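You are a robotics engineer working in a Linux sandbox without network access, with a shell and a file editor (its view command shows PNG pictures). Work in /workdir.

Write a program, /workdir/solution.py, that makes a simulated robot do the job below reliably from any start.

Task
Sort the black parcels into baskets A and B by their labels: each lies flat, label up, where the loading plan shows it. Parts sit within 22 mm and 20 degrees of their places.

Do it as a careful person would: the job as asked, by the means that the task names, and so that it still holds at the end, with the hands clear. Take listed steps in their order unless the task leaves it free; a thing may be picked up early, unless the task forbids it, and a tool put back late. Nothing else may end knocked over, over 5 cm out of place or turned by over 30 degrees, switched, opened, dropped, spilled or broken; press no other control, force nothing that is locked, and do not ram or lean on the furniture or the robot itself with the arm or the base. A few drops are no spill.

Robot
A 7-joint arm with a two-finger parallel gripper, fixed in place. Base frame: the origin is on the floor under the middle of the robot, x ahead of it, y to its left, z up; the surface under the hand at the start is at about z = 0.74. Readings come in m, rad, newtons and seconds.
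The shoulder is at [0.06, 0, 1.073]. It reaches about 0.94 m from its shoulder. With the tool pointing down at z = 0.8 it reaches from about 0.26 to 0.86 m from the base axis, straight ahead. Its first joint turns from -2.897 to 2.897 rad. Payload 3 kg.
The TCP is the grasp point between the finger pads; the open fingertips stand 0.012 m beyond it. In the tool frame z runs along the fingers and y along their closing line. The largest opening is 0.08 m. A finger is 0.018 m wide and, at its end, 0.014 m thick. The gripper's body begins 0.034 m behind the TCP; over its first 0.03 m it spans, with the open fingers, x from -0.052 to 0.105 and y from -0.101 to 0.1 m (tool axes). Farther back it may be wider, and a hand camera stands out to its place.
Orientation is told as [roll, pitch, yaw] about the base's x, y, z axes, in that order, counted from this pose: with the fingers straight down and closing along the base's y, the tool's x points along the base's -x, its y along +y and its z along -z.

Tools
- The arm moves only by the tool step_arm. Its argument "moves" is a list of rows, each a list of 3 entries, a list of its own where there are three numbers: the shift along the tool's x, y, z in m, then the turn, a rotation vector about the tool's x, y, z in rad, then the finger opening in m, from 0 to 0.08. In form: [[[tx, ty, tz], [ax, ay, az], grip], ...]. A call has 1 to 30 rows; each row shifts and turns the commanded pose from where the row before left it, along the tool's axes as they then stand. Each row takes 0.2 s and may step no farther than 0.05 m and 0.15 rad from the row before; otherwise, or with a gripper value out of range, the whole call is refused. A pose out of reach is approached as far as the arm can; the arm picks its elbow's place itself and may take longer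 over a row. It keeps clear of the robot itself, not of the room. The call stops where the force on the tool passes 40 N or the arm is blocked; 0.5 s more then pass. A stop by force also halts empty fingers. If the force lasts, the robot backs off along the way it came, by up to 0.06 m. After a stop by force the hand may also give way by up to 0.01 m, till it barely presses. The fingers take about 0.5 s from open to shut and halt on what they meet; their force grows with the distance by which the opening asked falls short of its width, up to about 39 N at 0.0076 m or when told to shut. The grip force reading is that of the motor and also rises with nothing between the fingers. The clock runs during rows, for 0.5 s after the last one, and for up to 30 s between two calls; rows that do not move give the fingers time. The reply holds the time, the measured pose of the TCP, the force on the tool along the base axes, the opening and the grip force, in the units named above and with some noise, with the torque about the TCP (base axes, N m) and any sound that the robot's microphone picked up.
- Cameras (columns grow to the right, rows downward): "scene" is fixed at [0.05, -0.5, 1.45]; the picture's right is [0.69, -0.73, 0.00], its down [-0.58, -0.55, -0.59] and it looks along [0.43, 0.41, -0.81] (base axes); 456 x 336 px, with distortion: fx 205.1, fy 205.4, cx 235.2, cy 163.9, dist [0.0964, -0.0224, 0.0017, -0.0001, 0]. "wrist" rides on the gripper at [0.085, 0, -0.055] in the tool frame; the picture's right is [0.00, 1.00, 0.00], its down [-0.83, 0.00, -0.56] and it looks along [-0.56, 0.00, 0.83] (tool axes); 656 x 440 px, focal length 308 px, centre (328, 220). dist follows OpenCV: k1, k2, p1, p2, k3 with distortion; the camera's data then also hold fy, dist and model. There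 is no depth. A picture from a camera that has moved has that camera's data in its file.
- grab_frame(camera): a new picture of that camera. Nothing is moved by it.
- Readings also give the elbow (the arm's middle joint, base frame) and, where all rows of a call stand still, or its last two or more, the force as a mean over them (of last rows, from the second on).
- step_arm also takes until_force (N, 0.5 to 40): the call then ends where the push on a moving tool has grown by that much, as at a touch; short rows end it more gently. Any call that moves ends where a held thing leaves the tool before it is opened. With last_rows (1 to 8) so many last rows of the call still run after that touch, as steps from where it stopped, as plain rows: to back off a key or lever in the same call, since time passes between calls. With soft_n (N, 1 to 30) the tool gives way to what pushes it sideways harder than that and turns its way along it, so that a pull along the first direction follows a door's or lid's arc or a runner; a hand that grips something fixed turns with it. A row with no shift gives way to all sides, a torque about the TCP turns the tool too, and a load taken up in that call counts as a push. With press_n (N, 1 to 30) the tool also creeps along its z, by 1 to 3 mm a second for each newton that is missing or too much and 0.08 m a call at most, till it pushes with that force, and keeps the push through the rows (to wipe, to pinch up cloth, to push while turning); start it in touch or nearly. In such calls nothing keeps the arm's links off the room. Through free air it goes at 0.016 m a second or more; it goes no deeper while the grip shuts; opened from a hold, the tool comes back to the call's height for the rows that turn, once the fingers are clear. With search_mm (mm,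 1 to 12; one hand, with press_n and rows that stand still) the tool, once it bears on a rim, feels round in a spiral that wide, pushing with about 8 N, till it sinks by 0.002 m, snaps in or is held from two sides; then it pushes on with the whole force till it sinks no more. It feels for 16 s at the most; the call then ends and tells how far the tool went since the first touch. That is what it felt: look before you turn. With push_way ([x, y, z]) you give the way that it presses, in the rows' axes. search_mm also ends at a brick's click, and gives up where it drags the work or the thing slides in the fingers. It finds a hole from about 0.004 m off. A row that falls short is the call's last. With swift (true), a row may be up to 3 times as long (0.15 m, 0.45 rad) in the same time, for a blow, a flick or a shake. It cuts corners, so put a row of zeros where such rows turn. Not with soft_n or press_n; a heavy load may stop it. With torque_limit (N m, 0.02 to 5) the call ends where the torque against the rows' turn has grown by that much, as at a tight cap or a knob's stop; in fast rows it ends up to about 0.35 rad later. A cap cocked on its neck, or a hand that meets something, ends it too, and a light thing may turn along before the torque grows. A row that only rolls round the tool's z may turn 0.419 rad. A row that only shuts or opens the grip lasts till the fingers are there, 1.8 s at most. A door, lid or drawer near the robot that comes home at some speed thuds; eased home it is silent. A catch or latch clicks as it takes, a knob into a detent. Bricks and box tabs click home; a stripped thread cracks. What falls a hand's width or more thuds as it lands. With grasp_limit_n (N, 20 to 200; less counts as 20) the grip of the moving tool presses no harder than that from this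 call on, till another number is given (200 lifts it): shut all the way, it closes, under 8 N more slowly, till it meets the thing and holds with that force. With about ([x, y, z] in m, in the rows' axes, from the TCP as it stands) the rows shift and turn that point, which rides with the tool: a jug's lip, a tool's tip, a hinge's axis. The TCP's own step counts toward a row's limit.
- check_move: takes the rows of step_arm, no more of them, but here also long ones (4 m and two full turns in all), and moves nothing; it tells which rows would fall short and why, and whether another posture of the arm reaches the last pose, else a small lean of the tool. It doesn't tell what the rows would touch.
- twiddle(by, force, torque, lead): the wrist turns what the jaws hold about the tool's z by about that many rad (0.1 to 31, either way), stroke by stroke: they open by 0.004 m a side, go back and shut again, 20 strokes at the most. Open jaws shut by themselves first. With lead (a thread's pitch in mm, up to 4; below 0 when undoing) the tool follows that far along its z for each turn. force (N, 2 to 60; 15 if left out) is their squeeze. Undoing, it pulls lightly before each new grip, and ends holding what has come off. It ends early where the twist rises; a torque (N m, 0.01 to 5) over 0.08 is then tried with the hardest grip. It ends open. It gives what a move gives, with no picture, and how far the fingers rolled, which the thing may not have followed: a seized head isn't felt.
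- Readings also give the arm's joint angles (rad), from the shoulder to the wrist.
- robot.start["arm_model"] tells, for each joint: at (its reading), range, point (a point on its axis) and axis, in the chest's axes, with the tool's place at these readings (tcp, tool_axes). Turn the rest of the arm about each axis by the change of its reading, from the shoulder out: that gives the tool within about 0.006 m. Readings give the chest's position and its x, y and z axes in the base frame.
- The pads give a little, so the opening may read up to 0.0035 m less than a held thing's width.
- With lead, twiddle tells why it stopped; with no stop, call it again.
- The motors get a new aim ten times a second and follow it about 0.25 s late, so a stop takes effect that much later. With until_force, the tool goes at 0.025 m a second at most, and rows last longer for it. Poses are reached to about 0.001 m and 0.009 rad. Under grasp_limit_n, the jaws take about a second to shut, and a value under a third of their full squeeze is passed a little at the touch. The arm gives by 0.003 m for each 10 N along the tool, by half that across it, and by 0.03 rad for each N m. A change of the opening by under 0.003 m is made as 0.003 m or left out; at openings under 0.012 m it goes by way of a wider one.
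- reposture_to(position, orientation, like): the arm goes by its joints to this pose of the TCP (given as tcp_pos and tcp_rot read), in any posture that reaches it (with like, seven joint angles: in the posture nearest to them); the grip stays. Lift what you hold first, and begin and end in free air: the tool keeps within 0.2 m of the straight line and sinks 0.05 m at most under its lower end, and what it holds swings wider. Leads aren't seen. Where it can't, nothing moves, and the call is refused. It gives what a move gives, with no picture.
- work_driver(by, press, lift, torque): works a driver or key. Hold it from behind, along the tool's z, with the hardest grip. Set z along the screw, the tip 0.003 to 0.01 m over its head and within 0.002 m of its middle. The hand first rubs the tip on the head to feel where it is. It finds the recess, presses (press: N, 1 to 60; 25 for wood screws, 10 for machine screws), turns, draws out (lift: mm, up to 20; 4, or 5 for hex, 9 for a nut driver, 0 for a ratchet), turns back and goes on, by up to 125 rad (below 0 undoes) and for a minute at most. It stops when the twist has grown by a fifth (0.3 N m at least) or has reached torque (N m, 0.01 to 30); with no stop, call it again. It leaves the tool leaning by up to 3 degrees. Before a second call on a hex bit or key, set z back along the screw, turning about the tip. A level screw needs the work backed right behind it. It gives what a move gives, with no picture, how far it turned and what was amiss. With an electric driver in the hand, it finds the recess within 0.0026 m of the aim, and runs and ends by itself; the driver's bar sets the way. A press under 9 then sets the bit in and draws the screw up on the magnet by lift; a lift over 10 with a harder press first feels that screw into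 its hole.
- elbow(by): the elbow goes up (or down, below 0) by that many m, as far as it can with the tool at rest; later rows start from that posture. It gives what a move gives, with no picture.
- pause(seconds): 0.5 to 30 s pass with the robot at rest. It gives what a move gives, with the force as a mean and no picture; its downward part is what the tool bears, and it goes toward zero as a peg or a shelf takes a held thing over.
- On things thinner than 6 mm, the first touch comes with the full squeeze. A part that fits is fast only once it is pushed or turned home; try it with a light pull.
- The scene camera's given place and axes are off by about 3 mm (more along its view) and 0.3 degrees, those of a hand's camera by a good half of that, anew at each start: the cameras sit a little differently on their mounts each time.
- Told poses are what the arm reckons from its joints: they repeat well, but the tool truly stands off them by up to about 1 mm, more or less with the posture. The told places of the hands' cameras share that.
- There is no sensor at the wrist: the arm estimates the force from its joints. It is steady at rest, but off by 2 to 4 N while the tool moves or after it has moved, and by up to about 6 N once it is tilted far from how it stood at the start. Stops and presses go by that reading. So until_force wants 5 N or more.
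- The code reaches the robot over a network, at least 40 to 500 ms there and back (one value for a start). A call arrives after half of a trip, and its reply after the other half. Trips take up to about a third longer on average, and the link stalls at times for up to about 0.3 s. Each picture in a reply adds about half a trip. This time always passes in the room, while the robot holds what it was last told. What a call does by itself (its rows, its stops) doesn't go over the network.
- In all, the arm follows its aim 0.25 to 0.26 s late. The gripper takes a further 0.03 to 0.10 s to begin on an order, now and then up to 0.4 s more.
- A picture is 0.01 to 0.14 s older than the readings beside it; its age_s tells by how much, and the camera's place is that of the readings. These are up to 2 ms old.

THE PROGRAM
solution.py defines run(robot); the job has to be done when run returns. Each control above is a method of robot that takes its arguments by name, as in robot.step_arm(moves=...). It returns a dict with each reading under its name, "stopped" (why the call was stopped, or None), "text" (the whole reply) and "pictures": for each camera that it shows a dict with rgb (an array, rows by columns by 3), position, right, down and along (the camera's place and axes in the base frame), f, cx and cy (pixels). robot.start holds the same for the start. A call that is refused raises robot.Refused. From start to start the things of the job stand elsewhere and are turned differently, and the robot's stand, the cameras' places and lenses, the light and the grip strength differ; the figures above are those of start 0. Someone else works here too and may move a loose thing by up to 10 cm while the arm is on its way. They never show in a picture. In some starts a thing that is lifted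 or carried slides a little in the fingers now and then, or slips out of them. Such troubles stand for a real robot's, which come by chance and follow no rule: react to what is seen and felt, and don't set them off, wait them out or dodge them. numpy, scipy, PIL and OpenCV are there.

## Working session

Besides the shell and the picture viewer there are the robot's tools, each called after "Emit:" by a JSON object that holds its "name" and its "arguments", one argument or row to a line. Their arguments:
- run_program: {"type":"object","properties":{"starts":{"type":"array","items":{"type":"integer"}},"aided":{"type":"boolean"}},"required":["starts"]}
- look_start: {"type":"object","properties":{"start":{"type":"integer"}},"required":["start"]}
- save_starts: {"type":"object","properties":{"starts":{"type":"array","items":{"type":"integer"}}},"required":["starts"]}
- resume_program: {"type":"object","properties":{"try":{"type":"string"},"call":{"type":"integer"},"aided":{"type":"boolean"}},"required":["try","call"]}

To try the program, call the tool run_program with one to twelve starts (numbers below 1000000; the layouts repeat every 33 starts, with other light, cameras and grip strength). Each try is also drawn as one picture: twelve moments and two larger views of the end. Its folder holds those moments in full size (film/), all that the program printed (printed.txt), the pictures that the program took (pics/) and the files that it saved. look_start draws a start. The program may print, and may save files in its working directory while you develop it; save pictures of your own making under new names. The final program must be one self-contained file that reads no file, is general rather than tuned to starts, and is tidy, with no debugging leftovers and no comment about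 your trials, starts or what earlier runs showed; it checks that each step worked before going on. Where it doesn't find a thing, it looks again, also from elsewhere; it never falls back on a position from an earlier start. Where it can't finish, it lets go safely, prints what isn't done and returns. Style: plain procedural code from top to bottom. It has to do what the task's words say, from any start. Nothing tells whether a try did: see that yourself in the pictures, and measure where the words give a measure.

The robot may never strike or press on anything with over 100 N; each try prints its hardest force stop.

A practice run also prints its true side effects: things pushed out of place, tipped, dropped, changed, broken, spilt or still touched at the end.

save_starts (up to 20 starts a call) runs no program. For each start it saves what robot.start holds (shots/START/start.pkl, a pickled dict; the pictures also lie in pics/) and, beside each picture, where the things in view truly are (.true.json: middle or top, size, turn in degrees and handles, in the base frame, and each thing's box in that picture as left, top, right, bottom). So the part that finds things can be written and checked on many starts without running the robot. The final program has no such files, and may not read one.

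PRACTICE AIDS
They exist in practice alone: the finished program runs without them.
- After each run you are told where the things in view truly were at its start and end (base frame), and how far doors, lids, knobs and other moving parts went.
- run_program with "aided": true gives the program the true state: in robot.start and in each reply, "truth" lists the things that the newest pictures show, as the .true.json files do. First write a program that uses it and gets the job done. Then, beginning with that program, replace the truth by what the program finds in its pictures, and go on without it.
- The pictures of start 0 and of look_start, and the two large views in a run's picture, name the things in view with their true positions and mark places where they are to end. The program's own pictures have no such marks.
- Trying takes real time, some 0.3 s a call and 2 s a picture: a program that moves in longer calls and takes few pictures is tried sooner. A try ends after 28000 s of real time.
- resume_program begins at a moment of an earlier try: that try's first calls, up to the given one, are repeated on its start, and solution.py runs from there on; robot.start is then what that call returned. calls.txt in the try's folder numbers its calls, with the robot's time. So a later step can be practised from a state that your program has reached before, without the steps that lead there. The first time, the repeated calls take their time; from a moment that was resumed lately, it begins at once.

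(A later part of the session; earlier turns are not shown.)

```bash
cd /workdir && cat src/60_parcels.py
```

```text
# ---------------------------------------------------------------- seeing parcels
# A parcel's axes are its length, its width and the way its label faces. Its code is
# None until the label has been read.

def corners_of(parcel, margin=0.0):
    return parcel.centre + box_corners(-parcel.size / 2 - margin, parcel.size / 2 + margin) @ parcel.axes.T


def half_height(parcel):
    return np.abs(parcel.axes[2]) @ parcel.size / 2


def label_up(parcel):
    return parcel.axes[2, 2] > 0.7


def lies_on_ground(job, parcel):
    foot = parcel.centre[2] - half_height(parcel)
    return np.abs(parcel.axes[2]).max() > 0.999 and abs(foot - ground_at(job, parcel.centre)) < 0.002


def forget(job, parcels):
    job.parcels = [parcel for parcel in job.parcels if not any(parcel is other for other in parcels)]


def unread_codes(job):
    return [code for code in job.places if all(parcel.code != code for parcel in job.parcels)]


def hide_fixtures(job, view):
    """Marks where the board and the hand hide everything, where the baskets may, and where the background is dark."""
    view.hidden = view.blocked | silhouette(view, job.board)
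    view.walls, view.mouths, view.murky = np.zeros((3, *view.grey.shape), np.uint8)
    for side in (-1, 1):
        rings = [basket_ring(job, side, RIM_HALF + 0.003, z) for z in (RIM_EDGE - 0.005, BASKET_TOP)]
        view.walls |= silhouette(view, np.vstack([*rings, basket_ring(job, side, FLOOR_HALF + 0.005, TABLE)]))
        view.mouths |= silhouette(view, basket_ring(job, side, MOUTH_HALF, BASKET_TOP)) * (2 + side)
    view.walls[view.mouths > 0] = 0
    for cloud in job.clutter + job.gaps:
        view.murky |= cv2.dilate(silhouette(view, cloud), np.ones((9, 9)))


def shows(job, view, parcel):
    """Whether nothing fixed stands between the camera and any part of a parcel."""
    pixels = project(view, corners_of(parcel))
    mouth = (2 + side_of(job, parcel.centre)) * in_basket(job, parcel.centre)
    return not sample(view.hidden | view.walls, pixels, 1).any() and (sample(view.mouths, pixels) == mouth).all()


def fit_label(view, quad, size, centre, axes):
    """The centre and axes of a label of known size, from one view and a first guess, and the misfit."""
    outline = np.array([[-1, 1], [1, 1], [1, -1], [-1, -1]]) * size / 2
    noise = 0.3 + 0.008 * np.linalg.norm(quad[2] - quad[0])

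    def pose_of(change):
        return centre + change[:3], Rotation.from_rotvec(change[3:]).as_matrix() @ axes

    def misses(change):
        middle, frame = pose_of(change)
        return np.r_[(project(view, middle + outline @ frame[:, :2].T) - quad).ravel() / noise, change[3:] / 0.15]

    fit = least_squares(misses, np.zeros(6), x_scale=[0.003] * 3 + [0.1] * 3)
    return *pose_of(fit.x), np.linalg.norm(fit.fun[:8])


def measure_label(job, place, view, quad):
    """Learns a label's size and its parcel's height from all pairs of sightings, by how much they differ."""
    for earlier, seen in place.sightings:
        corners, miss = triangulate([earlier, view], [seen, quad])
        axes, size = label_axes(corners)
        middle = corners.mean(0)
        parallax = np.linalg.norm(np.cross(unit(earlier.position - middle), unit(view.position - middle)))
        precision = parallax / np.linalg.norm([earlier.position - middle, view.position - middle])
        height = middle[2] + 0.001 - ground_at(job, middle)
        if miss < 0.0015 and parallax > 0.12 and 0.017 < height < place.size[1] and axes[2, 2] > 0.98:
            place.measures = np.vstack([place.measures, [*size, height, precision ** 2]])
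            usual = np.quantile(place.measures, 0.5, axis=0, weights=place.measures[:, 3], method="inverted_cdf")
            place.label, place.size[2] = usual[:2], usual[2]
    place.sightings = [*place.sightings[-3:], (view, quad)]


def note_label(job, view, code, quad):
    """Takes a parcel's place over from its label, unless that may be partly covered or does not fit."""
    place = job.places[code]
    corners = on_level(view, quad, TABLE + place.size[2])
    axes, size = label_axes(corners)
    skew = np.linalg.norm(corners[0] + corners[2] - corners[1] - corners[3])
    flat = skew < 0.004 and np.all((size < place.size[:2]) & (size > place.size[:2] / 2))
    points, normals = edge_of(quad)
    open_to_view = not sample(view.walls, points + 2 * normals).any()
    if place.label is None and not (flat and open_to_view):
        return
    if open_to_view:
        measure_label(job, place, view, quad)
    place.label = size if place.label is None else place.label
    middle, axes, misfit = fit_label(view, quad, place.label, corners.mean(0), axes)
    top = ground_at(job, middle) + place.size[2] - 0.001
    slack = 0.005 + 0.03 * np.linalg.norm(middle - view.position)
    if axes[2, 2] > 0.96 and middle[2] < top + slack:
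        corners = on_level(view, quad, top)
        middle, axes = corners.mean(0), label_axes(corners)[0]
    parcel = Record(code=code, centre=middle - axes[:, 2] * (place.size[2] / 2 - 0.001), axes=axes,
                    size=place.size.copy(), view=view)
    sunk = parcel.centre[2] - half_height(parcel) < ground_at(job, middle) - slack
    if misfit < 3 and label_up(parcel) and not sunk and (open_to_view or middle[2] > BASKET_TOP):
        forget(job, [other for other in job.parcels if other.code == code
                     or np.linalg.norm(other.centre - parcel.centre) < (0.017 if other.code else 0.027)])
        job.parcels.append(parcel)


def dark_mask(view):
    return (view.bright < 0.56 * np.median(view.bright[view.hue < 0.07])) & (view.hue < 0.15)


def note_view(job, view):
    """Updates the parcels whose labels show and forgets those whose places are seen to be empty."""
    hide_fixtures(job, view)
    for code, quad in find_labels(view, list(job.places)).items():
        note_label(job, view, code, quad)
    dark = dark_mask(view)
    forget(job, [parcel for parcel in job.parcels if parcel.view is not view and shows(job, view, parcel)
                 and dark[silhouette(view, corners_of(parcel)) > 0].mean() < 0.1])
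    if not unread_codes(job):
        forget(job, [parcel for parcel in job.parcels if parcel.code is None])


def label_corners(parcel, size):
    corners = np.array([[-1, 1, 1], [1, 1, 1], [1, -1, 1], [-1, -1, 1]]) * np.r_[size, parcel.size[2]] / 2
    return parcel.centre + corners @ parcel.axes.T


def evidence(job, view, ignored=None):
    """Per pixel 1 where an unknown parcel shows, -1 where none does, 0 if unsure. Also marks larger dark things."""
    bodies, labels, hulls, large = np.zeros((4, *view.grey.shape), np.uint8)
    for parcel in job.parcels:
        if parcel is not ignored:
            bodies |= silhouette(view, corners_of(parcel, 0.003))
        if parcel is not ignored and parcel.code:
            labels |= silhouette(view, label_corners(parcel, job.places[parcel.code].label - 0.005))
    told = ((labels > 0) | (bodies == 0)) & (view.murky == 0)
    dark = np.uint8(dark_mask(view) & told & (view.hidden == 0))
    dark = cv2.morphologyEx(dark, cv2.MORPH_OPEN, np.ones((5, 5))) | (dark & (1 - labels))
    for outline in outlines_of(cv2.morphologyEx(dark, cv2.MORPH_CLOSE, np.ones((3, 3))), 4):
        hull = cv2.convexHull(outline)
        sides = cv2.minAreaRect(np.float32(on_level(view, hull[:, 0], TABLE + USUAL_HEIGHT / 2)[:, :2]))[1]
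        if min(sides) < 0.09 and max(sides) < 0.17:
            cv2.fillConvexPoly(hulls, hull, 1)
        else:
            cv2.fillPoly(large, [hull if cv2.contourArea(outline) > 0.5 * cv2.contourArea(hull) else outline], 1)
    unsure = ~told | (view.hidden | view.walls > 0)
    signs = np.select([large > 0, dark & hulls > 0, unsure, hulls > labels], [0, 1, 0, -0.2], -1)
    return np.float32(signs), large


def cropped(view, signs, point):
    """The view of the evidence round a point, with the size of its pixels there and how much of the spot it shows."""
    spot = project(view, point + grid(*[[-0.02, 0, 0.02]] * 3))
    pixels = project(view, point + box_corners([-0.075] * 3, [0.075] * 3))
    (left, top), (right, bottom) = np.int32(np.clip([pixels.min(0), pixels.max(0)], 0, np.array(signs.shape[::-1]) - 1))
    return changed(view, centre=view.centre - [left, top], signs=signs[top:bottom + 1, left:right + 1].copy(),
                   dot=(point - view.position) @ view.axes[2] / view.focus[0],
                   shown=1 - sample(view.hidden, spot, 1).mean())


def agreement(view, parcel):
    """The evidence for a parcel within its outline, less its label, in square metres."""
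    mask = np.zeros(view.signs.shape, np.uint8)
    points = np.vstack([corners_of(parcel, -0.0012), label_corners(parcel, 0.66 * parcel.size[:2])])
    pixels = np.int32(16 * project(view, points))
    cv2.fillConvexPoly(mask, cv2.convexHull(pixels[:8]), 1, shift=4)
    if (view.position - points[8]) @ parcel.axes[:, 2] > 0:
        cv2.fillConvexPoly(mask, pixels[8:], 0, shift=4)
    return cv2.mean(view.signs, mask)[0] * cv2.countNonZero(mask) * view.dot ** 2


def support(views, parcel):
    """How the evidence on a parcel is divided, from -1 if all is against it to 1 if none is."""
    benefit = 0.05 * FACE_AREA
    total = sum(agreement(changed(view, signs=np.abs(view.signs)), parcel) for view in views)
    return (sum(agreement(view, parcel) for view in views) + benefit) / (total + benefit)


def fit_parcel(job, views, guesses, foot=None, ignored=None):
    """The parcel that agrees best with the evidence, and its merit. Given its foot's height, it is not tilted."""
    def merit(parcel):
        sunk = ground + half_height(parcel) - parcel.centre[2]
        overlap = (parcel.size / 2 - np.abs((points - parcel.centre) @ parcel.axes)).min(1).max(initial=sunk)
        return (sum(agreement(view, parcel) for view in views) / shown / FACE_AREA - 20 * max(abs(overlap) - 0.003, 0)
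                - 1.5 * (parcel.centre[2] - ground) - 8 * np.abs(sizes - parcel.size).sum(1).min())

    def varied(parcel):
        change = chance.normal(size=(3, 3)) * (chance.random((3, 3)) < 0.5) * np.exp(-3 * chance.random())
        turn = Rotation.from_rotvec(0.4 * change[0] * (1 if foot is None else UP)).as_matrix()
        parcel = changed(parcel, axes=turn @ parcel.axes, centre=parcel.centre + 0.012 * change[1],
                         size=parcel.size + 0.003 * change[2])
        if foot is not None:
            parcel.centre[2] = foot + half_height(parcel)
        return merit(parcel), parcel

    middle, chance = guesses[0].centre, np.random.default_rng(0)
    ground, points = ground_at(job, middle), nearby(obstacles(job, ignored), middle, 0.075)
    sizes = np.array([job.places[code].size for code in unread_codes(job)] or [guesses[0].size])
    shown = max(sum(view.shown for view in views), min(len(views), 2))
    fits = [(-np.inf, guess) for guess in guesses]
    for count, tries in ((len(fits), 6), (24, 20), (10, 40), (4, 80), (1, 150)):
        fits = sorted(fits, key=lambda fit: -fit[0])[:count]
        for _ in range(tries):
            fits = [max(fit, varied(fit[1]), key=lambda fit: fit[0]) for fit in fits]
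    return fits[0][::-1]


def guess_parcel(job, views, point):
    """The parcel that best explains the dark at a point, resting on one of its faces or else askew, and its merit."""
    def guesses(attitudes):
        return [Record(code=None, centre=point, axes=axes, size=size, view=None) for axes in attitudes]

    size = np.mean([job.places[code].size for code in unread_codes(job)], 0)
    rests = Rotation.from_rotvec([[180, 0, 0], [90, 0, 0], [0, 90, 0], [0, 0, 0]], degrees=True).as_matrix()
    resting = guesses(turned(yaw) @ rest for yaw, rest in product(range(0, 360, 24), rests))
    parcel, merit = fit_parcel(job, views, resting, ground_at(job, point))
    askew = fit_parcel(job, views, guesses(Rotation.random(150, rng=0).as_matrix()))
    print('   merits', round(merit,2), round(askew[1],2), end=' ')  # DEV
    if label_up(parcel):
        parcel.axes = parcel.axes * [1, -1, -1]
    return (parcel, merit) if merit > askew[1] - 0.07 else askew


def in_work_area(job, points):
    u, v, _ = to_basket(job, points).T
    return (np.abs(u) < 0.6) & (v > FRONT_EDGE) & (v < 0.4) & (level_distance(points, job.shoulder) < 0.98)


def note_dark_parcels(job, views):
    """Checks the parcels that show no label and adds further ones, from their outlines in two or more views."""
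    for parcel in [parcel for parcel in job.parcels if parcel.code is None]:
        if support([cropped(view, evidence(job, view, parcel)[0], parcel.centre) for view in views], parcel) < 0.3:
            forget(job, [parcel])
    cells = grid(np.arange(-1, 1.1, 0.008), np.arange(-1, 1, 0.008), TABLE + np.array([0.015, 0.04, 0.07, 0.1]))
    cells = cells[in_work_area(job, cells)]
    while unread_codes(job):
        maps = [evidence(job, view)[0] for view in views]
        votes = sum(sample(cv2.blur(signs, (13, 13)), project(view, cells)) for view, signs in zip(views, maps))
        votes -= 0.3 * sum(level_distance(cells, spot) < 0.04 for spot in job.letdowns)
        if votes.max() < 1.3:
            return
        near = level_distance(cells, cells[votes.argmax()]) < 0.045
        point = np.mean(cells[near & (votes > 0.7 * votes.max())], 0)
        crops = [cropped(view, signs, point) for view, signs in zip(views, maps)]
        parcel, merit = guess_parcel(job, [crop for crop in crops if crop.shown > 0.1], point)
        print('blob',(to_basket(job,parcel.centre)*1e3).round(),parcel.axes[2].round(2),(parcel.size*1e3).round(),round(votes.max(),1),round(support(crops,parcel),2))  # DEV
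        if merit > 0.1 and support(crops, parcel) > 0.3 and in_work_area(job, parcel.centre):
            job.parcels.append(parcel)
        cells = cells[~near]


def refit_dark_parcel(job, view, parcel):
    """Corrects the place and yaw of a parcel by its outline in a view. Tells whether it can still be there."""
    crop = cropped(view, evidence(job, view, parcel)[0], parcel.centre)
    fit, _ = fit_parcel(job, [crop], [parcel], parcel.centre[2] - half_height(parcel), parcel)
    print('refit',((fit.centre-parcel.centre)*1e3).round(1),round(np.degrees(Rotation.from_matrix(fit.axes@parcel.axes.T).magnitude()),1),((fit.size-parcel.size)*1e3).round(1),np.round([agreement(crop,parcel)/FACE_AREA,agreement(crop,fit)/FACE_AREA,support([crop],parcel),support([crop],fit)],2))  # DEV
    if agreement(crop, fit) > max(agreement(crop, parcel), 0.1 * FACE_AREA) + 0.025 * FACE_AREA:
        if parcel.code is None:
            parcel.centre, parcel.size = fit.centre, fit.size
        parcel.centre, parcel.axes = at_height(fit.centre, parcel.centre[2]), fit.axes
    return support([crop], parcel) > 0.3


def note_background(job, views):
    """Finds what is dark but too large for a parcel: things that stand on the table, and gaps along its edges."""
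    across, along = np.arange(-0.75, 0.75, 0.006), np.arange(FRONT_EDGE, 0.42, 0.012)
    cells = from_basket(job, grid(across, along, [TABLE])).reshape(len(across), len(along), 3)
    lines, dark, light = np.zeros((3, len(across), len(along)), bool)
    for view in views:
        signs, large = evidence(job, view)
        lines |= sample(large | (signs == 1), project(view, cells)) > 0
        dark |= sample(large, project(view, cells + 0.02 * UP)) > 0
        light |= sample(np.uint8(cv2.dilate(signs, np.ones((5, 5))) == -1), project(view, cells + 0.02 * UP)) > 0
    gap = across[np.convolve(lines.mean(1) > 0.45, np.ones(3), "same") > 0]
    strips = [(gap[side * gap > 0], np.arange(-0.3, 0.6, 0.03)) for side in (-1, 1)]
    strips.append((across[::5], np.linspace(-0.5, FRONT_EDGE - 0.01, 10)))
    job.gaps = [from_basket(job, grid(*strip, [TABLE])) for strip in strips]
    broad = cv2.morphologyEx(np.uint8(dark & ~light)[::2], cv2.MORPH_OPEN, np.ones((5, 5)), borderValue=0)
    count, parts = cv2.connectedComponents(broad)
    job.clutter = [np.vstack([at_height(cells[::2][parts == part], z) for z in np.linspace(TABLE, CLUTTER_TOP, 7)])
                   for part in range(1, count)]
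    for view in views:
        hide_fixtures(job, view)
```

```bash
cd /workdir && cat src/68_look.py src/70_steps.py
```

```text
# ---------------------------------------------------------------- looking about

def take_view(job):
    view = corrected(make_view(job.robot.grab_frame(camera="wrist")["pictures"]["wrist"]), job.camera_fix)
    gap = job.reading["opening"] / 2
    finger = np.vstack([box_corners([-0.012, gap - 0.002, -0.012], [0.012, gap + 0.018, 0.014]),
                        box_corners([-0.016, gap - 0.002, -0.035], [0.016, gap + 0.034, -0.028])])
    for side in (-1, 1):
        view.blocked |= silhouette(view, job.pose[:3] + finger * [1, side, 1] @ job.axes.T)
    return view


def view_from(job, target, yaw, tilt, distance):
    """Takes a picture of the target from about this hand attitude and distance, as the arm and the room allow."""
    points = obstacles(job)
    changes = product((0, 25, -25, 50, -50, 90, -90, 135, -135, 180), range(0, 60, 7), (0, 0.05))
    for turn, lean, farther in sorted(changes, key=lambda change: abs(change[0]) + 1.2 * change[1] + 400 * change[2]):
        axes = tool_axes(make_pose(target, yaw + turn, tilt - lean))
        pose = make_pose(target - axes @ (CAMERA_ON_TOOL + (distance + farther) * SIGHT_LINE), yaw + turn, tilt - lean)
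        roomy = tilt - lean > -35 and clearance(job, points, pose, WIDEST) > 0.02 and in_reach(job, pose, 0.025)
        path = route(job, pose) if roomy else None
        if path is not None:
            follow(job, path)
            return take_view(job)
    raise Mishap("there is no place to look from")


def move_baskets(job, basket):
    """Takes a new place of the baskets over, with what lies in them."""
    for parcel in job.parcels:
        if in_basket(job, parcel.centre):
            parcel.centre = turned(basket[2]) @ to_basket(job, parcel.centre) + at_height(basket, 0)
            parcel.axes = turned(basket[2] - job.basket[2]) @ parcel.axes
    job.basket = basket


def look_down_on_baskets(job, target):
    """Looks for the baskets near the target, then to both sides. Gives a view that shows them whole."""
    for swing in (0, 35, -35, 70, -70, 105, -105):
        aim = turned(swing) @ at_height(target, RIM_EDGE)
        for _ in range(3):
            aim = at_height(np.clip(np.linalg.norm(aim[:2]), 0.42, 0.62) * direction(heading(aim)), RIM_EDGE)
            view = view_from(job, aim, heading(aim), 32, 0.38)
            basket, whole = outline_baskets(view)
            if basket is None:
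                break
            basket, _, share = fit_rim([view], basket, (15, 6, 3))
            if whole and share > 0.35:
                move_baskets(job, basket)
                return view
            aim = at_height(basket, RIM_EDGE)
    raise Mishap("the baskets were not found")


def find_baskets(job):
    """Finds the baskets and which is which, and by their rim how the camera sits on its mount."""
    scene = make_view(job.robot.grab_frame(camera="scene")["pictures"]["scene"])
    cells = grid(np.arange(-1, 1, 0.01), np.arange(-1, 1, 0.01), [RIM_EDGE])
    green = cells[sample(basket_green(scene), project(scene, cells)) > 0]
    target = np.median(green, 0) if len(green) > 100 else job.pose[:3]
    job.basket = np.r_[target[:2], heading(target) - 90]
    views = [look_down_on_baskets(job, target)]
    for u, turn, tilt, distance in ((0.1, -80, 15, 0.24), (0, 0, 30, 0.33), (-0.1, 80, 15, 0.24)):
        views.append(view_from(job, from_basket(job, [u, 0, RIM_EDGE]), job.basket[2] + 90 + turn, tilt, distance))
    job.basket, job.camera_fix, share = fit_rim(views, job.basket, (8, 4, 3), calibrate=True)
    if share < 0.6:
        raise Mishap("the baskets could not be measured")
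    right, both, left = (corrected(view, job.camera_fix) for view in views[1:])
    a_on_left = sum(tag_score(job, view, side) * -side for view, side in ((left, -1), (both, -1), (both, 1), (right, 1)))
    job.sides = dict(zip("AB", (-1, 1) if a_on_left > -0.3 else (1, -1)))
    print('basket', job.basket.round(4), (job.camera_fix*1e3).round(1), round(share,2), 'tags', round(a_on_left,2))  # DEV


def read_plan(job):
    ahead = job.basket[2] + 90
    target = from_basket(job, [0, 0.29, TABLE + 0.12])
    for shift in (0, 0, 0.15, -0.15, 0.3, -0.3):
        aim = target + shift * direction(job.basket[2])
        views = [view_from(job, aim, ahead + turn, -18, 0.39) for turn in (14, -14)]
        board = locate_board(views)
        if board is not None:
            target = board[0]
            for plan in filter(None, (read_board(view, *board) for view in views)):
                job.places, job.board = plan
                for code, place in job.places.items():
                    place.u, place.v = place.spot + [job.sides[code[0]] * BASKET_PITCH / 2, 0]
                return
    raise Mishap("the plan could not be read")


def look_at(job, target, yaw, tilt, distance):
    view = view_from(job, target, yaw, tilt, distance)
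    note_view(job, view)
    return view


def survey_table(job):
    """Looks over the table on both sides of the baskets."""
    lookouts = ((0.4, 0.18, 15, 10), (0.38, 0.2, -15, 0), (0.4, -0.02, -25, 10), (0.4, -0.04, 25, 30))
    views = [look_at(job, from_basket(job, [side * u, v, TABLE + 0.02]), job.basket[2] + 90 - side * turn, tilt, 0.32)
             for side, (u, v, turn, tilt) in product((-1, 1), lookouts)]
    note_background(job, views)
    note_dark_parcels(job, views)


def outline_table(job):
    """The rectangle along the baskets that holds all that stands on the table."""
    feet = [basket_ring(job, side, FLOOR_HALF, TABLE) for side in (-1, 1)]
    feet = to_basket(job, np.vstack([*feet, job.board, *(parcel.centre for parcel in job.parcels)]))
    return cv2.convexHull(np.float32(from_basket(job, box_corners(feet.min(0), feet.max(0)))[:, :2]))


def look_into_basket(job, point, yaw):
    """Looks into the basket that the point lies in, and checks on its rim that it still stands where it did."""
    middle = from_basket(job, [side_of(job, point) * BASKET_PITCH / 2, 0, BASKET_FLOOR])
    view = view_from(job, middle, yaw, 22, 0.3)
    basket, _, share = fit_rim([view], job.basket, (12, 5, 3))
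    if share > 0.6:
        move_baskets(job, basket)
    else:
        view = look_down_on_baskets(job, job.basket)
    note_view(job, view)
    return view


def inspect(job, point):
    """Takes a fresh look at what lies round a point, from three sides."""
    target = at_height(point, TABLE + 0.02)
    turns = (75, 0, -75) if job.pose[3] > heading(target) else (-75, 0, 75)
    views = [look_into_basket(job, point, job.pose[3])] if in_basket(job, point) else []
    note_dark_parcels(job, views + [look_at(job, target, heading(target) + turn, 12, 0.28) for turn in turns])


def check_baskets(job):
    """Reads anew what lies in the baskets, trusting nothing that was seen earlier."""
    for side in (-1, 1):
        forget(job, [parcel for parcel in job.parcels
                     if in_basket(job, parcel.centre) and side_of(job, parcel.centre) == side])
        inspect(job, from_basket(job, [side * BASKET_PITCH / 2, 0, 0]))


def search(job):
    """Looks wherever a parcel that is not accounted for may be, until all are."""
    spots = [(0.12, 0), (-0.12, 0), (-0.38, -0.05), (-0.38, 0.2), (0.38, 0.2), (0.38, -0.05), (0.55, 0.1),
             (0, 0.2), (-0.58, 0.2), (-0.58, -0.08)]
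    points = from_basket(job, at_height(np.array(spots), TABLE))
    for point in sorted(points, key=lambda point: level_distance(point, job.pose[:3])):
        if len(job.parcels) < len(job.places):
            inspect(job, point)


def clear_doubts(job):
    """Looks at the places where something went wrong."""
    while job.doubts:
        point = job.doubts.pop()
        job.doubts = [other for other in job.doubts if level_distance(other, point) > 0.08]
        inspect(job, point)


# ---------------------------------------------------------------- planning a step
# A grip is a pose, the width to grip, the opening to come with and the tilt to turn by.

def misplacement(job, parcel):
    """How far a parcel is from its place along u and v, and by how much it is turned."""
    place, (u, v, _) = job.places[parcel.code], to_basket(job, parcel.centre)
    return u - place.u, v - place.v, wrap(heading(parcel.axes[:, 0]) - job.basket[2])


def lies_ready(job, parcel):
    return parcel.code is not None and label_up(parcel) and lies_on_ground(job, parcel)


def at_home(job, parcel):
    if not lies_ready(job, parcel):
        return False
    du, dv, turn = misplacement(job, parcel)
    return np.hypot(du, dv) < 0.017 and abs(turn) < 15


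def open_places_beside(job, code):
    """The other places in a place's column that are not filled yet."""
    filled = [code, *(parcel.code for parcel in job.parcels if at_home(job, parcel)), *job.given_up]
    return [place for other, place in job.places.items()
            if other not in filled and abs(place.u - job.places[code].u) < 0.03]


def is_due(job, parcel):
    """A parcel for a middle row has to wait for those at the ends of its column."""
    return (parcel.code is None or abs(job.places[parcel.code].v) > END_ROW
            or all(abs(place.v) < END_ROW for place in open_places_beside(job, parcel.code)))


def column_yaw(job, code):
    """The hand's yaw over a place: it fits into the basket only with its camera towards the middle."""
    return job.basket[2] + 180 * (job.places[code].spot[0] < 0)


def upright_grips(parcel):
    """Grips for moving a parcel without turning it over, the plainest first."""
    foot, top = parcel.centre[2] + half_height(parcel) * np.array([-1, 1])
    for tilt, shift, axis, side in product((0, 18, -18, 35, -30, 48), (0, -0.01, 0.01, -0.02, 0.02), (1, 2, 0), (1, -1)):
        yaw = heading(side * parcel.axes[:, axis]) - 90
        length = np.abs(direction(yaw) @ parcel.axes) @ parcel.size
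        if abs(parcel.axes[2, axis]) < 0.7 and parcel.size[axis] < WIDEST - 0.008 and abs(shift) < length / 2 - 0.009:
            z = max(foot + FINGER_TIP + 0.004 + 0.003 * (tilt != 0), top - 0.016)
            yield Record(pose=make_pose(at_height(parcel.centre + shift * direction(yaw), z), yaw, tilt), turn=0,
                         width=np.abs(direction(yaw + 90) @ parcel.axes) @ parcel.size)


def turning_grips(parcel):
    """Grips for the next quarter turn: a lying parcel is stood on end, a standing one laid label up."""
    length, width, height = parcel.size
    if abs(parcel.axes[2, 0]) > 0.7:
        point = parcel.centre + (length / 2 - 0.016) * UP + (0.019 - height / 2) * parcel.axes[:, 2]
        for tilt in (-45, 60):
            yield Record(pose=make_pose(point, heading(tilt * parcel.axes[:, 2]), tilt), turn=-90 * np.sign(tilt), width=width)
        return
    for tilt, side in product((45, -30), (1, -1)):
        point = parcel.centre + side * (length / 2 - 0.016) * parcel.axes[:, 0]
        point[2] += max(0.019 - half_height(parcel), 0)
        yield Record(pose=make_pose(point, heading(tilt * side * parcel.axes[:, 0]), tilt), turn=-90 * np.sign(tilt),
                     width=width if abs(parcel.axes[2, 2]) > 0.7 else height)


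def onward_grips(job, parcel):
    """The grips that take a parcel to its next stage: into the basket if its label is up, else over."""
    if not lies_on_ground(job, parcel):
        return []
    if not label_up(parcel):
        return turning_grips(parcel)
    if parcel.code is None:
        return islice(upright_grips(parcel), 2)
    yaw = heading(parcel.axes[:, 0]) + column_yaw(job, parcel.code) - job.basket[2]
    return [grip for grip in islice(upright_grips(parcel), 8) if abs(wrap(grip.pose[3] - yaw)) < 1]


def way_in(pose):
    """Poses that the hand passes when it comes to a pose or leaves it, empty or loaded."""
    away = backed_off(pose, STAND_OFF)
    return [pose, backed_off(pose, STAND_OFF / 2), away, shifted(away, 0.06 * UP), shifted(pose, 0.06 * UP)]


def has_room(job, points, pose, opening, margin):
    return all(in_reach(job, passed) and clearance(job, points, passed, opening) > margin for passed in way_in(pose))


def possible(job, points, parcel, grips, margin):
    """Those of the grips that leave this much room, each with the widest opening that does."""
    points, own = nearby(points, parcel.centre, 0.35), parcel_points(parcel)
    for grip in grips:
        for play in (0.018, 0.012, 0.007):
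            opening = min(grip.width + play, WIDEST)
            if (has_room(job, points, grip.pose, opening, margin)
                    and gap_to(own, grip.pose[:3], tool_axes(grip.pose), hand_boxes(opening)) > 0.001):
                yield changed(grip, opening=opening)
                break


def worn_out(job, pose):
    """Whether much the same pose has been tried twice already."""
    return sum(level_distance(tried[:3], pose[:3]) < 0.007 and np.abs(tried[3:] - pose[3:]).max() < 8
               for tried in job.tried) > 1


def can_go_on(job, points, parcel, margin):
    """Whether a parcel can be gripped for its next stage with ease."""
    return any(in_reach(job, backed_off(grip.pose, STAND_OFF), 0.02) and in_reach(job, grip.pose, 0.02)
               and not worn_out(job, grip.pose) for grip in possible(job, points, parcel, onward_grips(job, parcel), margin))


def inside_table(job, point):
    """How far a point is within the stretch of table on which things were seen to stand."""
    return cv2.pointPolygonTest(job.table, np.float32(point[:2]), True)


def resting_pose(job, parcel, grip, spot, yaw, tilt):
    """The hand's pose that sets a parcel held in the grip pose down on the spot."""
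    pose = make_pose(spot, yaw, tilt)
    load = carried(parcel, grip, pose)
    rest = at_height(spot, ground_at(job, spot) + half_height(load))
    return make_pose(pose[:3] + rest - load.centre, yaw, tilt)


def table_releases(job, points, parcel, grip, onward, avoided=()):
    """Poses for setting a parcel down in a roomy spot, if onward is set such that it can go on from there."""
    spots = from_basket(job, grid(np.arange(-0.6, 0.6, 0.025), np.arange(-0.125, 0.35, 0.025), [TABLE]))
    spots = np.array([spot for spot in spots if inside_table(job, spot) > 0.015 and not in_basket(job, spot)])
    inset = np.array([inside_table(job, spot) for spot in spots])
    room = KDTree(points[:, :2]).query(spots[:, :2])[0]
    for other in avoided:
        room *= level_distance(spots, other.centre) > NEIGHBOURHOOD + 0.02
    cost = (0.08 * level_distance(spots, parcel.centre) - np.minimum(room, 0.13) - 0.6 * np.minimum(inset, 0.11)
            + 0.3 * np.maximum(np.abs(np.linalg.norm(spots[:, :2], axis=1) - 0.56) - 0.1, 0)
            + 0.1 * (side_of(job, parcel.centre) * to_basket(job, spots)[:, 0] < 0))
    for index in [index for index in np.argsort(cost) if room[index] > 0.05][:120:2]:
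        near = nearby(points, spots[index], 0.35)
        for turn in (0, 30, -30, 60, -60, 90, -90, 120, -120, 150, -150, 180):
            pose = resting_pose(job, parcel, grip.pose, spots[index], grip.pose[3] + turn, grip.pose[4] + grip.turn)
            load = carried(parcel, grip.pose, pose)
            if (in_reach(job, pose, 0.03) and has_room(job, near, pose, grip.width + 0.016, 0.009)
                    and parcel_clearance(near, load) > 0.022 and (not onward or can_go_on(job, near, load, 0.01))):
                yield pose
                break


def basket_release(job, points, parcel, grip):
    """The pose that sets a parcel down as near to its place as the hand fits, or None."""
    place, best, choice = job.places[parcel.code], 0.0, None
    yaw = grip.pose[3] + job.basket[2] - heading(parcel.axes[:, 0])
    points = nearby(points, from_basket(job, [place.u, 0, 0]), 0.2)
    for inward, v in product((0, 0.003, 0.007), np.sign(place.v) * np.arange(0.014, 0.033, 0.001)):
        spot = from_basket(job, [place.u - np.sign(place.spot[0]) * inward, v, 0])
        pose = resting_pose(job, parcel, grip.pose, spot, yaw, 0)
        room = min(clearance(job, points, pose, grip.width + RELEASE_PLAY),
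                   parcel_clearance(points, carried(parcel, grip.pose, pose)))
        score = min(room, 0.004) - 0.1 * inward + 0.03 * abs(v)
        if room > 0.0005 and score > best:
            best, choice = score, pose
    return choice


def plan_stow(job, points, parcel):
    if lies_ready(job, parcel):
        for grip in possible(job, points, parcel, onward_grips(job, parcel), 0.003):
            release = basket_release(job, points, parcel, grip)
            if release is not None and (np.abs(release - grip.pose) > [0.006, 0.006, 0.006, 8, 8]).any():
                yield Record(action=stow, parcel=parcel, grip=grip, poses=[grip.pose, release])


def plan_turn(job, points, parcel):
    if not label_up(parcel):
        grips = list(possible(job, points, parcel, onward_grips(job, parcel), 0.004))
        for onward, grip in product((True, False), grips):
            for release in islice(table_releases(job, points, parcel, grip, onward), 2):
                yield Record(action=carry, parcel=parcel, grip=grip, poses=[grip.pose, release])


def plan_carry(job, points, parcel, avoided=()):
    onward = lies_on_ground(job, parcel)
    for grip in islice(possible(job, points, parcel, upright_grips(parcel), 0.004), 4):
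        for release in islice(table_releases(job, points, parcel, grip, onward, avoided), 2):
            yield Record(action=carry, parcel=parcel, grip=grip, poses=[grip.pose, release])


def presses(parcel):
    """Poses and openings in which both fingertips, or just one, touch a parcel's top."""
    longest = max((parcel.axes * parcel.size).T, key=lambda axis: np.linalg.norm(axis[:2]))
    for finger, along, tilt, yaw in product((0, 1, -1), (0, 0.2, -0.2), (0, -17, 17, -32, 32, 45), range(0, 360, 15)):
        rise = np.min((parcel.size / 2 - along * longest @ parcel.axes * np.sign(parcel.axes[2]))
                      / np.maximum(np.abs(parcel.axes[2]), 1e-6))
        top = parcel.centre + along * longest + rise * UP
        tip = FINGER_TIP * tool_axes(make_pose(top, yaw, tilt))[:, 2] - FINGER_HALF * abs(direction(tilt)[1]) * UP
        aside = finger * (WIDEST + FINGER_THICK) / 2 * direction(yaw + 90)
        yield make_pose(top - tip - aside, yaw, tilt), WIDEST * abs(finger)


def plan_drag(job, points, parcel):
    """Drags a parcel by its top: at best to where it can go on, else to where it can be gripped, else nearer."""
    def goes_on(moved):
        return can_go_on(job, points, moved, margin)

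    def can_be_gripped(moved):
        return any(in_reach(job, grip.pose, 0.015) for grip in possible(job, points, moved, upright_grips(moved), margin))

    def is_nearer(moved):
        return level_distance(moved.centre, goal.centre) < level_distance(parcel.centre, goal.centre) - 0.025

    points, margin = nearby(points, parcel.centre, 0.5), 0.005 if in_basket(job, parcel.centre) else 0.012
    touches = list(islice((press for press in presses(parcel) if clearance(job, points, *press) > 0.004
                           and in_reach(job, shifted(press[0], -0.008 * UP)) and not worn_out(job, press[0])), 60))
    ends = [changed(parcel, centre=parcel.centre + length * direction(job.basket[2] + yaw))
            for length, yaw in product((0.02, 0.035, 0.05, 0.07, 0.09, 0.12, 0.15, 0.19, 0.24), range(0, 360, 15))]
    gap = min(parcel_clearance(points, parcel), 0.006) - 0.002
    ends = [end for end in ends if touches and inside_table(job, end.centre) > 0 and parcel_clearance(points, end) > gap]
    goal = next(filter(goes_on, ends), parcel)
    for will_do, end in product((goes_on, can_be_gripped, is_nearer), ends):
        shifts = np.linspace(end.centre - parcel.centre, 0, int(level_distance(end.centre, parcel.centre) / 0.02) + 3)
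        if will_do(end) and all(parcel_clearance(points, changed(parcel, centre=parcel.centre + shift)) > gap for shift in shifts):
            for pose, opening in touches:
                if all(clearance(job, points, shifted(pose, shift), opening) > 0.004 for shift in shifts):
                    yield Record(action=drag, parcel=parcel, opening=opening, poses=[pose, shifted(pose, shifts[0])])
                    break


def push_aim(job, parcel):
    """How far out a parcel in its column is to be pushed, or None if it is not."""
    if not lies_ready(job, parcel) or not is_due(job, parcel):
        return None
    place, (du, dv, turn) = job.places[parcel.code], misplacement(job, parcel)
    short, aim = -np.sign(place.v) * dv, abs(place.v)
    if abs(du) > 0.015 or abs(turn) > 30 or short > aim + 0.005:
        return None
    if aim > END_ROW:
        return aim + 0.002 if short > 0.006 or (abs(turn) > 12 and short > -0.004) else None
    if open_places_beside(job, parcel.code):
        return aim + 0.008 if short > -0.004 else None
    return aim if short > 0.014 else None


def plan_push(job, points, parcel):
    """Pushes with the back of a finger, in strokes that stay within the hand's play in the basket."""
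    aim = push_aim(job, parcel)
    if aim is None:
        return
    u, v, _ = to_basket(job, parcel.centre)
    place = job.places[parcel.code]
    way, middle = np.sign(place.v), place.u - place.spot[0]
    u = middle + np.clip(u - middle, -HAND_PLAY[0], HAND_PLAY[0])
    ahead = parcel.size[1] / 2 + FINGER_THICK + FINGER_TAPER * (parcel.size[2] - 0.004)
    slack = 0.005 + FINGER_HALF * abs(np.sin(np.radians(misplacement(job, parcel)[2])))
    reached, poses, openings = way * v, [], []
    while (aim - reached > 0.002 or not poses) and len(openings) < 3:
        half = np.clip(min(reached - ahead - slack + HAND_PLAY[1], aim - ahead - HAND_PLAY[1]), 0, WIDEST / 2)
        half *= half > 0.007
        stroke = reached - ahead - slack - half, min(aim - ahead - half, HAND_PLAY[1])
        poses += [make_pose(from_basket(job, [u, way * along, BASKET_FLOOR + FINGER_TIP + 0.004]),
                            column_yaw(job, parcel.code)) for along in stroke]
        openings.append(2 * half)
        reached = stroke[1] + half + ahead
    goal = changed(parcel, centre=parcel.centre + (way * reached - v) * direction(job.basket[2] + 90))
    if (parcel_clearance(points, goal) > -0.003
            and all(clearance(job, points, pose, openings[index // 2]) > 0.0005 for index, pose in enumerate(poses))):
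        yield Record(action=push, parcel=parcel, openings=openings, poses=poses)


def arm_can_visit(job, poses):
    return arm_can_follow(job, [way_in(pose)[index] for pose in poses for index in (3, 2, 0, 4)])


def first_step(job, planners, parcels):
    """The first step that the planners find for any of the parcels and that the arm can follow."""
    for planner, parcel in product(planners, parcels):
        steps = (step for step in planner(job, obstacles(job, parcel), parcel) if not worn_out(job, step.poses[0]))
        for step in islice(steps, 6):
            if arm_can_visit(job, step.poses[:2]):
                return step
            if not arm_can_visit(job, step.poses[:1]):
                job.tried += [step.poses[0]] * 2
    return None


def make_room(job, due, waiting):
    """Moves a parcel that is due but lies awkwardly, or else one that is in its way."""
    awkward = [parcel for parcel in due if not can_go_on(job, obstacles(job, parcel), parcel, 0.004)]
    in_the_way = [parcel for parcel in waiting if in_basket(job, parcel.centre)
                  or any(level_distance(parcel.centre, other.centre) < NEIGHBOURHOOD for other in awkward)]
    return (first_step(job, [plan_carry, plan_drag], awkward)
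            or first_step(job, [partial(plan_carry, avoided=awkward)], in_the_way))


def choose_step(job):
    """Tidies what is in the baskets, then takes what is due from the table, else makes room for it."""
    parcels = sorted((parcel for parcel in job.parcels if parcel.code not in job.given_up),
                     key=lambda parcel: -parcel.centre[2] - half_height(parcel))
    inside = [parcel for parcel in parcels if in_basket(job, parcel.centre)]
    astray = [parcel for parcel in inside if not at_home(job, parcel)]
    due = [parcel for parcel in parcels if not in_basket(job, parcel.centre) and is_due(job, parcel)]
    tall = [parcel for parcel in due if parcel.centre[2] + half_height(parcel) > TABLE + 0.05]
    return (first_step(job, [plan_push], inside)
            or first_step(job, [plan_turn], tall)
            or first_step(job, [plan_stow], [parcel for parcel in astray if is_due(job, parcel)])
            or first_step(job, [plan_carry, plan_drag], astray)
            or first_step(job, [plan_stow, plan_turn], due)
            or make_room(job, due, [parcel for parcel in parcels if not is_due(job, parcel)]))
```

```bash
cd /workdir && cat src/80_act.py src/90_main.py; cat lg.sh; cat dev/log.py; cat pic.py t_state.py
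```

```text
# ---------------------------------------------------------------- doing a step

def close_in(job, parcel, pose):
    """Checks a parcel from close by. Gives it as seen, and the pose moved along with it."""
    lookout = backed_off(pose, 0.06)
    in_sight = pose[4] > -1 and label_up(parcel) and clearance(job, obstacles(job), lookout, WIDEST) > 0.008
    path = route(job, lookout) if in_sight else None
    if path is not None:
        follow(job, path)
        view = take_view(job)
    else:
        view = view_from(job, parcel.centre, pose[3], 10, 0.19)
    before = changed(parcel)
    note_view(job, view)
    seen = next((other for other in job.parcels if other is parcel or (other.code and other.code == parcel.code)), None)
    if seen is None and any(other.view is view and level_distance(other.centre, before.centre) < 0.027
                            for other in job.parcels):
        raise Replan
    if seen is None or not (seen.view is view or refit_dark_parcel(job, view, seen)):
        forget(job, [parcel])
        job.letdowns.append(before.centre)
        raise Mishap("a parcel is not where it was")
    turn = Rotation.from_matrix(seen.axes @ before.axes.T).as_rotvec(degrees=True)
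    if np.linalg.norm(seen.centre - before.centre) > 0.012 or np.linalg.norm(turn) > 12:
        raise Replan
    point = seen.centre + turned(turn[2]) @ (pose[:3] - before.centre)
    if lies_on_ground(job, seen) and label_up(seen) and abs(pose[2] - before.centre[2]) < half_height(before):
        point[2] = max(point[2], pose[2])
    return seen, make_pose(point, pose[3] + turn[2], pose[4])


def pick_up(job, parcel, grip):
    parcel, pose = close_in(job, parcel, grip.pose)
    grip = next(possible(job, obstacles(job, parcel), parcel, [changed(grip, pose=pose)], 0.001), None)
    if grip is None:
        raise Replan
    set_fingers(job, grip.opening)
    travel(job, backed_off(pose, STAND_OFF))
    lose_track(job, parcel)
    if feel_towards(job, pose) > 0.004:
        raise Mishap("the fingers met something on their way to a parcel")
    set_fingers(job, 0)
    width = job.reading["opening"]
    if width < EMPTY_GRIP or (lies_ready(job, parcel) and abs(width - grip.width) > 0.007):
        job.letdowns.append(parcel.centre)
        set_fingers(job, grip.opening)
        raise Mishap("the fingers did not close on the parcel")
    job.held = Record(parcel=parcel, pose=job.pose.copy(), width=width, turn=0)


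def lose_track(job, parcel):
    """Drops what is known of a parcel's place, as it is about to be moved."""
    forget(job, [parcel])
    if parcel.code:
        job.places[parcel.code].sightings = []


def check_hold(job):
    if abs(job.reading["opening"] - job.held.width) > 0.008:
        raise Mishap("the parcel is no longer held as it was")


def let_go(job, play):
    move(job, [raised(job.pose, job.pose[2] + 0.001)])
    set_fingers(job, job.held.width + play)
    job.held = None


def put_down(job, pose, play):
    """Feels the held parcel down, lets go of it and backs off."""
    travel(job, raised(pose, pose[2] + (0.035 if not in_basket(job, pose[:3]) else 0.075)))
    check_hold(job)
    left = feel_towards(job, raised(pose, pose[2] - 0.004))
    check_hold(job)
    if left > (0.01 if in_basket(job, pose[:3]) else 0.03):
        raise Mishap("the parcel met something on its way down")
    parcel = carried(job.held.parcel, job.held.pose, job.pose)
    if np.abs(parcel.axes[2]).max() > 0.97:
        vertical = parcel.axes[:, np.abs(parcel.axes[2]).argmax()]
        parcel.axes = Rotation.align_vectors([np.sign(vertical[2]) * UP], [vertical])[0].as_matrix() @ parcel.axes
        parcel.centre[2] = ground_at(job, parcel.centre) + half_height(parcel)
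    let_go(job, play)
    job.parcels.append(parcel)
    follow(job, way_in(job.pose)[2:4], 0.015)
    return parcel


def look_again(job, parcel):
    """Sees where a parcel came to lie after it was handled."""
    set_fingers(job, WIDEST)
    if in_basket(job, parcel.centre):
        view = look_into_basket(job, parcel.centre, job.pose[3])
    else:
        view = look_at(job, parcel.centre, job.pose[3], 25, 0.24)
    seen = not any(other is parcel for other in job.parcels) or (
        lies_on_ground(job, parcel) and not label_up(parcel) and refit_dark_parcel(job, view, parcel))
    if not seen or len(job.parcels) < len(job.places):
        forget(job, [parcel])
        inspect(job, parcel.centre)


def carry(job, step):
    pick_up(job, step.parcel, step.grip)
    look_again(job, put_down(job, step.poses[1] + (job.held.pose - step.grip.pose) * [0, 0, 1, 0, 0], 0.016))


def check_load(job):
    """Checks over the basket that the parcel has not slid in the fingers and that the basket has not moved."""
    view, held = take_view(job), job.held
    load = carried(held.parcel, held.pose, job.pose)
    quad = find_labels(view, list(job.places)).get(load.code)
    if quad is not None:
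        top = load.axes[:, 2] * (load.size[2] / 2 - 0.001)
        middle, axes, _ = fit_label(view, quad, job.places[load.code].label, load.centre + top, load.axes)
        print('in hand',((middle-load.centre-top)@load.axes*1e3).round(1),round(np.degrees(np.arcsin(axes[2,0])),1))  # DEV
        if abs(axes[2, 0]) > 0.16 or np.linalg.norm(middle - load.centre - top) > 0.004:
            load = changed(load, centre=middle - axes[:, 2] * np.linalg.norm(top), axes=axes)
            held.parcel, held.pose = load, job.pose.copy()
    else: print('in hand: no label')  # DEV
    view.blocked |= silhouette(view, corners_of(load, 0.006))
    basket, _, share = fit_rim([view], job.basket, (10, 4))
    print('hover rim',((basket-job.basket)*[1e3,1e3,1]).round(1),round(share,2))  # DEV
    if share < 0.3 or level_distance(basket, job.basket) > 0.006:
        look_down_on_baskets(job, job.basket)


def stow(job, step):
    pick_up(job, step.parcel, step.grip)
    travel(job, raised(step.poses[1], BASKET_TOP + 0.05))
    check_hold(job)
    check_load(job)
    release = basket_release(job, obstacles(job), job.held.parcel, job.held)
    if release is None:
        raise Mishap("there is no room in the basket for the parcel as it is held")
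    look_again(job, put_down(job, release, RELEASE_PLAY))


def drag(job, step):
    parcel, pose = close_in(job, step.parcel, step.poses[0])
    set_fingers(job, step.opening)
    travel(job, raised(pose, pose[2] + 0.025))
    lose_track(job, parcel)
    feel_towards(job, raised(pose, pose[2] - 0.008))
    if not job.reading["stopped"] or job.pose[2] > pose[2] + 0.016:
        raise Mishap("the fingers did not come down on the parcel")
    start = raised(job.pose, np.clip(pose[2], job.pose[2] - 0.0025, job.pose[2]) - 0.0015)
    shift = step.poses[1][:3] - step.poses[0][:3]
    follow(job, [start, shifted(start, shift)], 0.008)
    follow(job, [raised(job.pose, job.pose[2] + 0.04)])
    job.parcels.append(changed(parcel, centre=parcel.centre + shift))
    look_again(job, job.parcels[-1])


def push(job, step):
    parcel = step.parcel
    set_fingers(job, step.openings[0])
    travel(job, raised(step.poses[0], BASKET_TOP + 0.005))
    lose_track(job, parcel)
    for opening, start, end in zip(step.openings, step.poses[::2], step.poses[1::2]):
        if feel_towards(job, start) > 0.004:
            raise Mishap("the fingers met something in the basket")
        set_fingers(job, opening)
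        follow(job, [end], 0.005)
    back = 0.005 * unit(start[:3] - end[:3])
    follow(job, [shifted(end, back), raised(shifted(end, back), BASKET_TOP + 0.005)], 0.02)
    place = job.places[parcel.code]
    job.parcels.append(changed(parcel, centre=from_basket(job, [place.u, place.v, parcel.centre[2]])))
    look_again(job, job.parcels[-1])


def lift_clear(job):
    if job.pose[2] < BASKET_TOP:
        away = backed_off(job.pose, 0.035)
        move(job, [away, raised(away, max(away[2], BASKET_TOP + 0.03))], 0.02)


def free_hand(job):
    """Lifts the hand clear and sets what it still holds down: on a free spot, or failing that right below."""
    set_fingers(job, job.opening)
    if job.reading["opening"] < EMPTY_GRIP:
        job.held = None
    job.doubts.append(job.pose[:3])
    lift_clear(job)
    if job.held is not None:
        job.held.width = job.reading["opening"]
        releases = islice(table_releases(job, obstacles(job), job.held.parcel, job.held, False), 12)
        pose = next((pose for pose in releases
                     if not worn_out(job, pose) and route(job, raised(pose, pose[2] + 0.035))), None)
        if pose is None:
            feel_towards(job, raised(job.pose, TABLE + FINGER_TIP))
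            let_go(job, RELEASE_PLAY)
            lift_clear(job)
        else:
            job.tried.append(pose)
            forget(job, [put_down(job, pose, 0.016)])
        job.doubts.append(job.pose[:3])
    set_fingers(job, WIDEST)

# ---------------------------------------------------------------- the job

def give_up_on_one(job):
    """Stops waiting for an end row parcel, so that the others can be loaded. Tells whether there was one."""
    placed = [parcel.code for parcel in job.parcels if at_home(job, parcel)]
    missing = [code for code, place in job.places.items()
               if code not in placed + job.given_up and abs(place.v) > END_ROW]
    job.given_up += missing[:1]
    return bool(missing)


def load_baskets(job):
    """Takes step after step until a fresh look at both baskets leaves nothing to do."""
    upset, checked, searches = False, False, 0
    for _ in range(STEPS_PER_PARCEL * len(job.places)):
        step = None
        try:
            if upset:
                free_hand(job)
                upset = False
            clear_doubts(job)
            if len(job.parcels) < len(job.places) and searches < 3:
                search(job)
                searches += len(job.parcels) < len(job.places)
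            step = choose_step(job)
            dev_step(job, step)  # DEV
            if step is not None:
                checked = False
                job.tried.append(step.poses[0])
                step.action(job, step)
            elif not checked:
                checked = True
                check_baskets(job)
                job.doubts = [parcel.centre for parcel in job.parcels if not in_basket(job, parcel.centre)]
            elif not give_up_on_one(job):
                return
        except Replan:
            print('replan')  # DEV
            set_fingers(job, WIDEST)
        except (Mishap, job.robot.Refused) as mishap:
            print(f"Trying again: {mishap}.")
            upset = True
            if step is not None:
                job.doubts.append(step.parcel.centre)


def run(robot):
    job = Record(robot=robot, shoulder=np.array([0.06, 0.0, robot.start["chest position"][2]]), opening=WIDEST,
                 camera_fix=np.zeros(6), board=np.zeros((0, 3)), clutter=[], gaps=[], places={}, parcels=[],
                 held=None, doubts=[], letdowns=[], tried=[], given_up=[])
    note_reading(job, robot.start)
    dev_start(job)  # DEV
    try:
        find_baskets(job)
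        read_plan(job)
        survey_table(job)
        job.table = outline_table(job)
        load_baskets(job)
        free_hand(job)
        travel(job, make_pose(from_basket(job, [0, -0.05, BASKET_TOP + 0.15]), job.basket[2] + 90))
    except (Mishap, robot.Refused) as mishap:
        print(f"Stopped: {mishap}.")
    dev_end(job)  # DEV
    done = [parcel.code for parcel in job.parcels if at_home(job, parcel)]
    left = sorted(set(job.places) - set(done))
    print("All parcels are in their places." if done and not left else f"Not in place: {', '.join(left) or 'all'}.")
#!/bin/bash
# compact log
grep -v "the force on the tool changed by as much" runs/$1/printed.txt | grep -v "^in hand: no" | grep -v "^hover rim" | grep -v "^refit" | sed -E 's/ cpu=[0-9]+//; s/up \[-?0\. +-?0\. +1\.\] //; s/size \[[^]]*\] //' | awk '/ push /{print substr($0,1,60); next} {print substr($0,1,'${2:-170}')}'

SIZES=dict(A1=(.084,.042,.023),A2=(.076,.044,.032),A3=(.066,.038,.025),A4=(.086,.04,.028),A5=(.072,.045,.021),A6=(.078,.036,.029),A7=(.068,.042,.034),B1=(.082,.044,.03),B2=(.07,.04,.027),B3=(.086,.045,.021),B4=(.074,.037,.026),B5=(.066,.041,.031),B6=(.08,.043,.024))
import time, pickle, traceback
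np.set_printoptions(suppress=True, linewidth=200)
class Spy:
    def __init__(s,robot): s.r=robot; s.start=robot.start; s.Refused=robot.Refused; s.n=0; s.T={}
    def __getattr__(s,name):
        def call(**k):
            s.n+=1; out=getattr(s.r,name)(**k)
            if out.get('stopped'): print(f'   #{s.n} stopped:',out['stopped'],out.get('tcp_pos'),out.get('contact_force'))
            if name=='check_move' and 'row ' in str(out.get('would fall short','')): print(f'   #{s.n} short:',str(out['would fall short'])[:110])
            for t in out.get('truth') or []:
                if 'parcel' in t['name']: s.T[[c for c,v in SIZES.items() if sorted(v)==sorted(t['size'])][0]]=t
                else: s.T[t['name']]=t
            return out
        return call
def dev_start(job):
    job.robot=Spy(job.robot); job.t0=time.process_time(); job.states=[]
def dev_dump(job):
    P=[Record(**{k:v for k,v in vars(p).items() if k!='view'},view=None) for p in job.parcels]
    job.states.append(dict(n=job.robot.n,basket=job.basket,board=job.board,clutter=job.clutter,gaps=job.gaps,parcels=P,pose=job.pose,table=getattr(job,'table',None),places={c:changed(p,sightings=[]) for c,p in job.places.items()},camera_fix=job.camera_fix))
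    pickle.dump(job.states,open('states.pkl','wb'))
def dev_step(job,step):
    dev_dump(job)
    head=f"== #{job.robot.n} t={job.reading['t']:.0f} cpu={time.process_time()-job.t0:.0f} n={len(job.parcels)}"
    if step is None: print(head,'check'); return
    p=step.parcel; uv=lambda q:(to_basket(job,q[:3])*1e3).round()
    print(head,step.action.__name__,p.code,uv(p.centre),'yaw',round(wrap(heading(p.axes[:,0])-job.basket[2])),'up',p.axes[2].round(2),'size',(p.size*1e3).round(),'|',[(*uv(q).astype(int).tolist(),round(wrap(q[3]-job.basket[2])),round(q[4])) for q in step.poses])
def dev_end(job):
    dev_dump(job)
    print('END #',job.robot.n,'t',job.reading['t'],'cpu',round(time.process_time()-job.t0))
    for p in sorted(job.parcels,key=lambda p:p.code or ''):
        if p.code:
            e=misplacement(job,p); print(f'{p.code} {e[0]*1e3:.0f},{e[1]*1e3:.0f},{e[2]:.0f}',end=' | ')
    print()
import glob,sys,os
def pics_of(run):
    calls=[int(l.split()[0]) for l in open(f'runs/{run}/calls.txt') if 'grab_frame' in l]
    files=sorted((f for f in glob.glob(f'runs/{run}/pics/*.png') if not os.path.basename(f).startswith('000_')),key=lambda f:int(os.path.basename(f).split('_')[0]))
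    assert len(calls)==len(files),(len(calls),len(files))
    return dict(zip(calls,files))
if __name__=='__main__':
    from sheet import sheet
    P=pics_of(sys.argv[1]); a,b=int(sys.argv[2]),int(sys.argv[3])
    sel=[(c,f) for c,f in P.items() if a<=c<=b]; print([(c,os.path.basename(f)) for c,f in sel])
    cols=int(sys.argv[4]) if len(sys.argv)>4 else 3
    sheet([f for c,f in sel],'v/a.png',cols,1500//cols if cols>2 else 656)
from lib import *
import sys, types
sys.modules['solution']=built
np.set_printoptions(suppress=True, linewidth=200, precision=4)
class FakeRobot:
    class Refused(Exception): pass
    def check_move(s,moves): return {}
def load_state(run,n=None):
    S=pickle.load(open(f'/workdir/runs/{run}/states.pkl','rb'))
    s=S[-1] if n is None else [x for x in S if x['n']==n][0]
    job=Record(**s); job.robot=FakeRobot(); job.shoulder=np.array([.06,0,1.073]); job.opening=.08; job.held=None; job.reading=dict(opening=.08)
    job.axes=tool_axes(job.pose); job.doubts=[]; job.given_up=[]; job.tried=[]; job.letdowns=[]; job.gaps=s.get("gaps",[])
    if not isinstance(job.clutter,list): job.clutter=[job.clutter]
    return job
```

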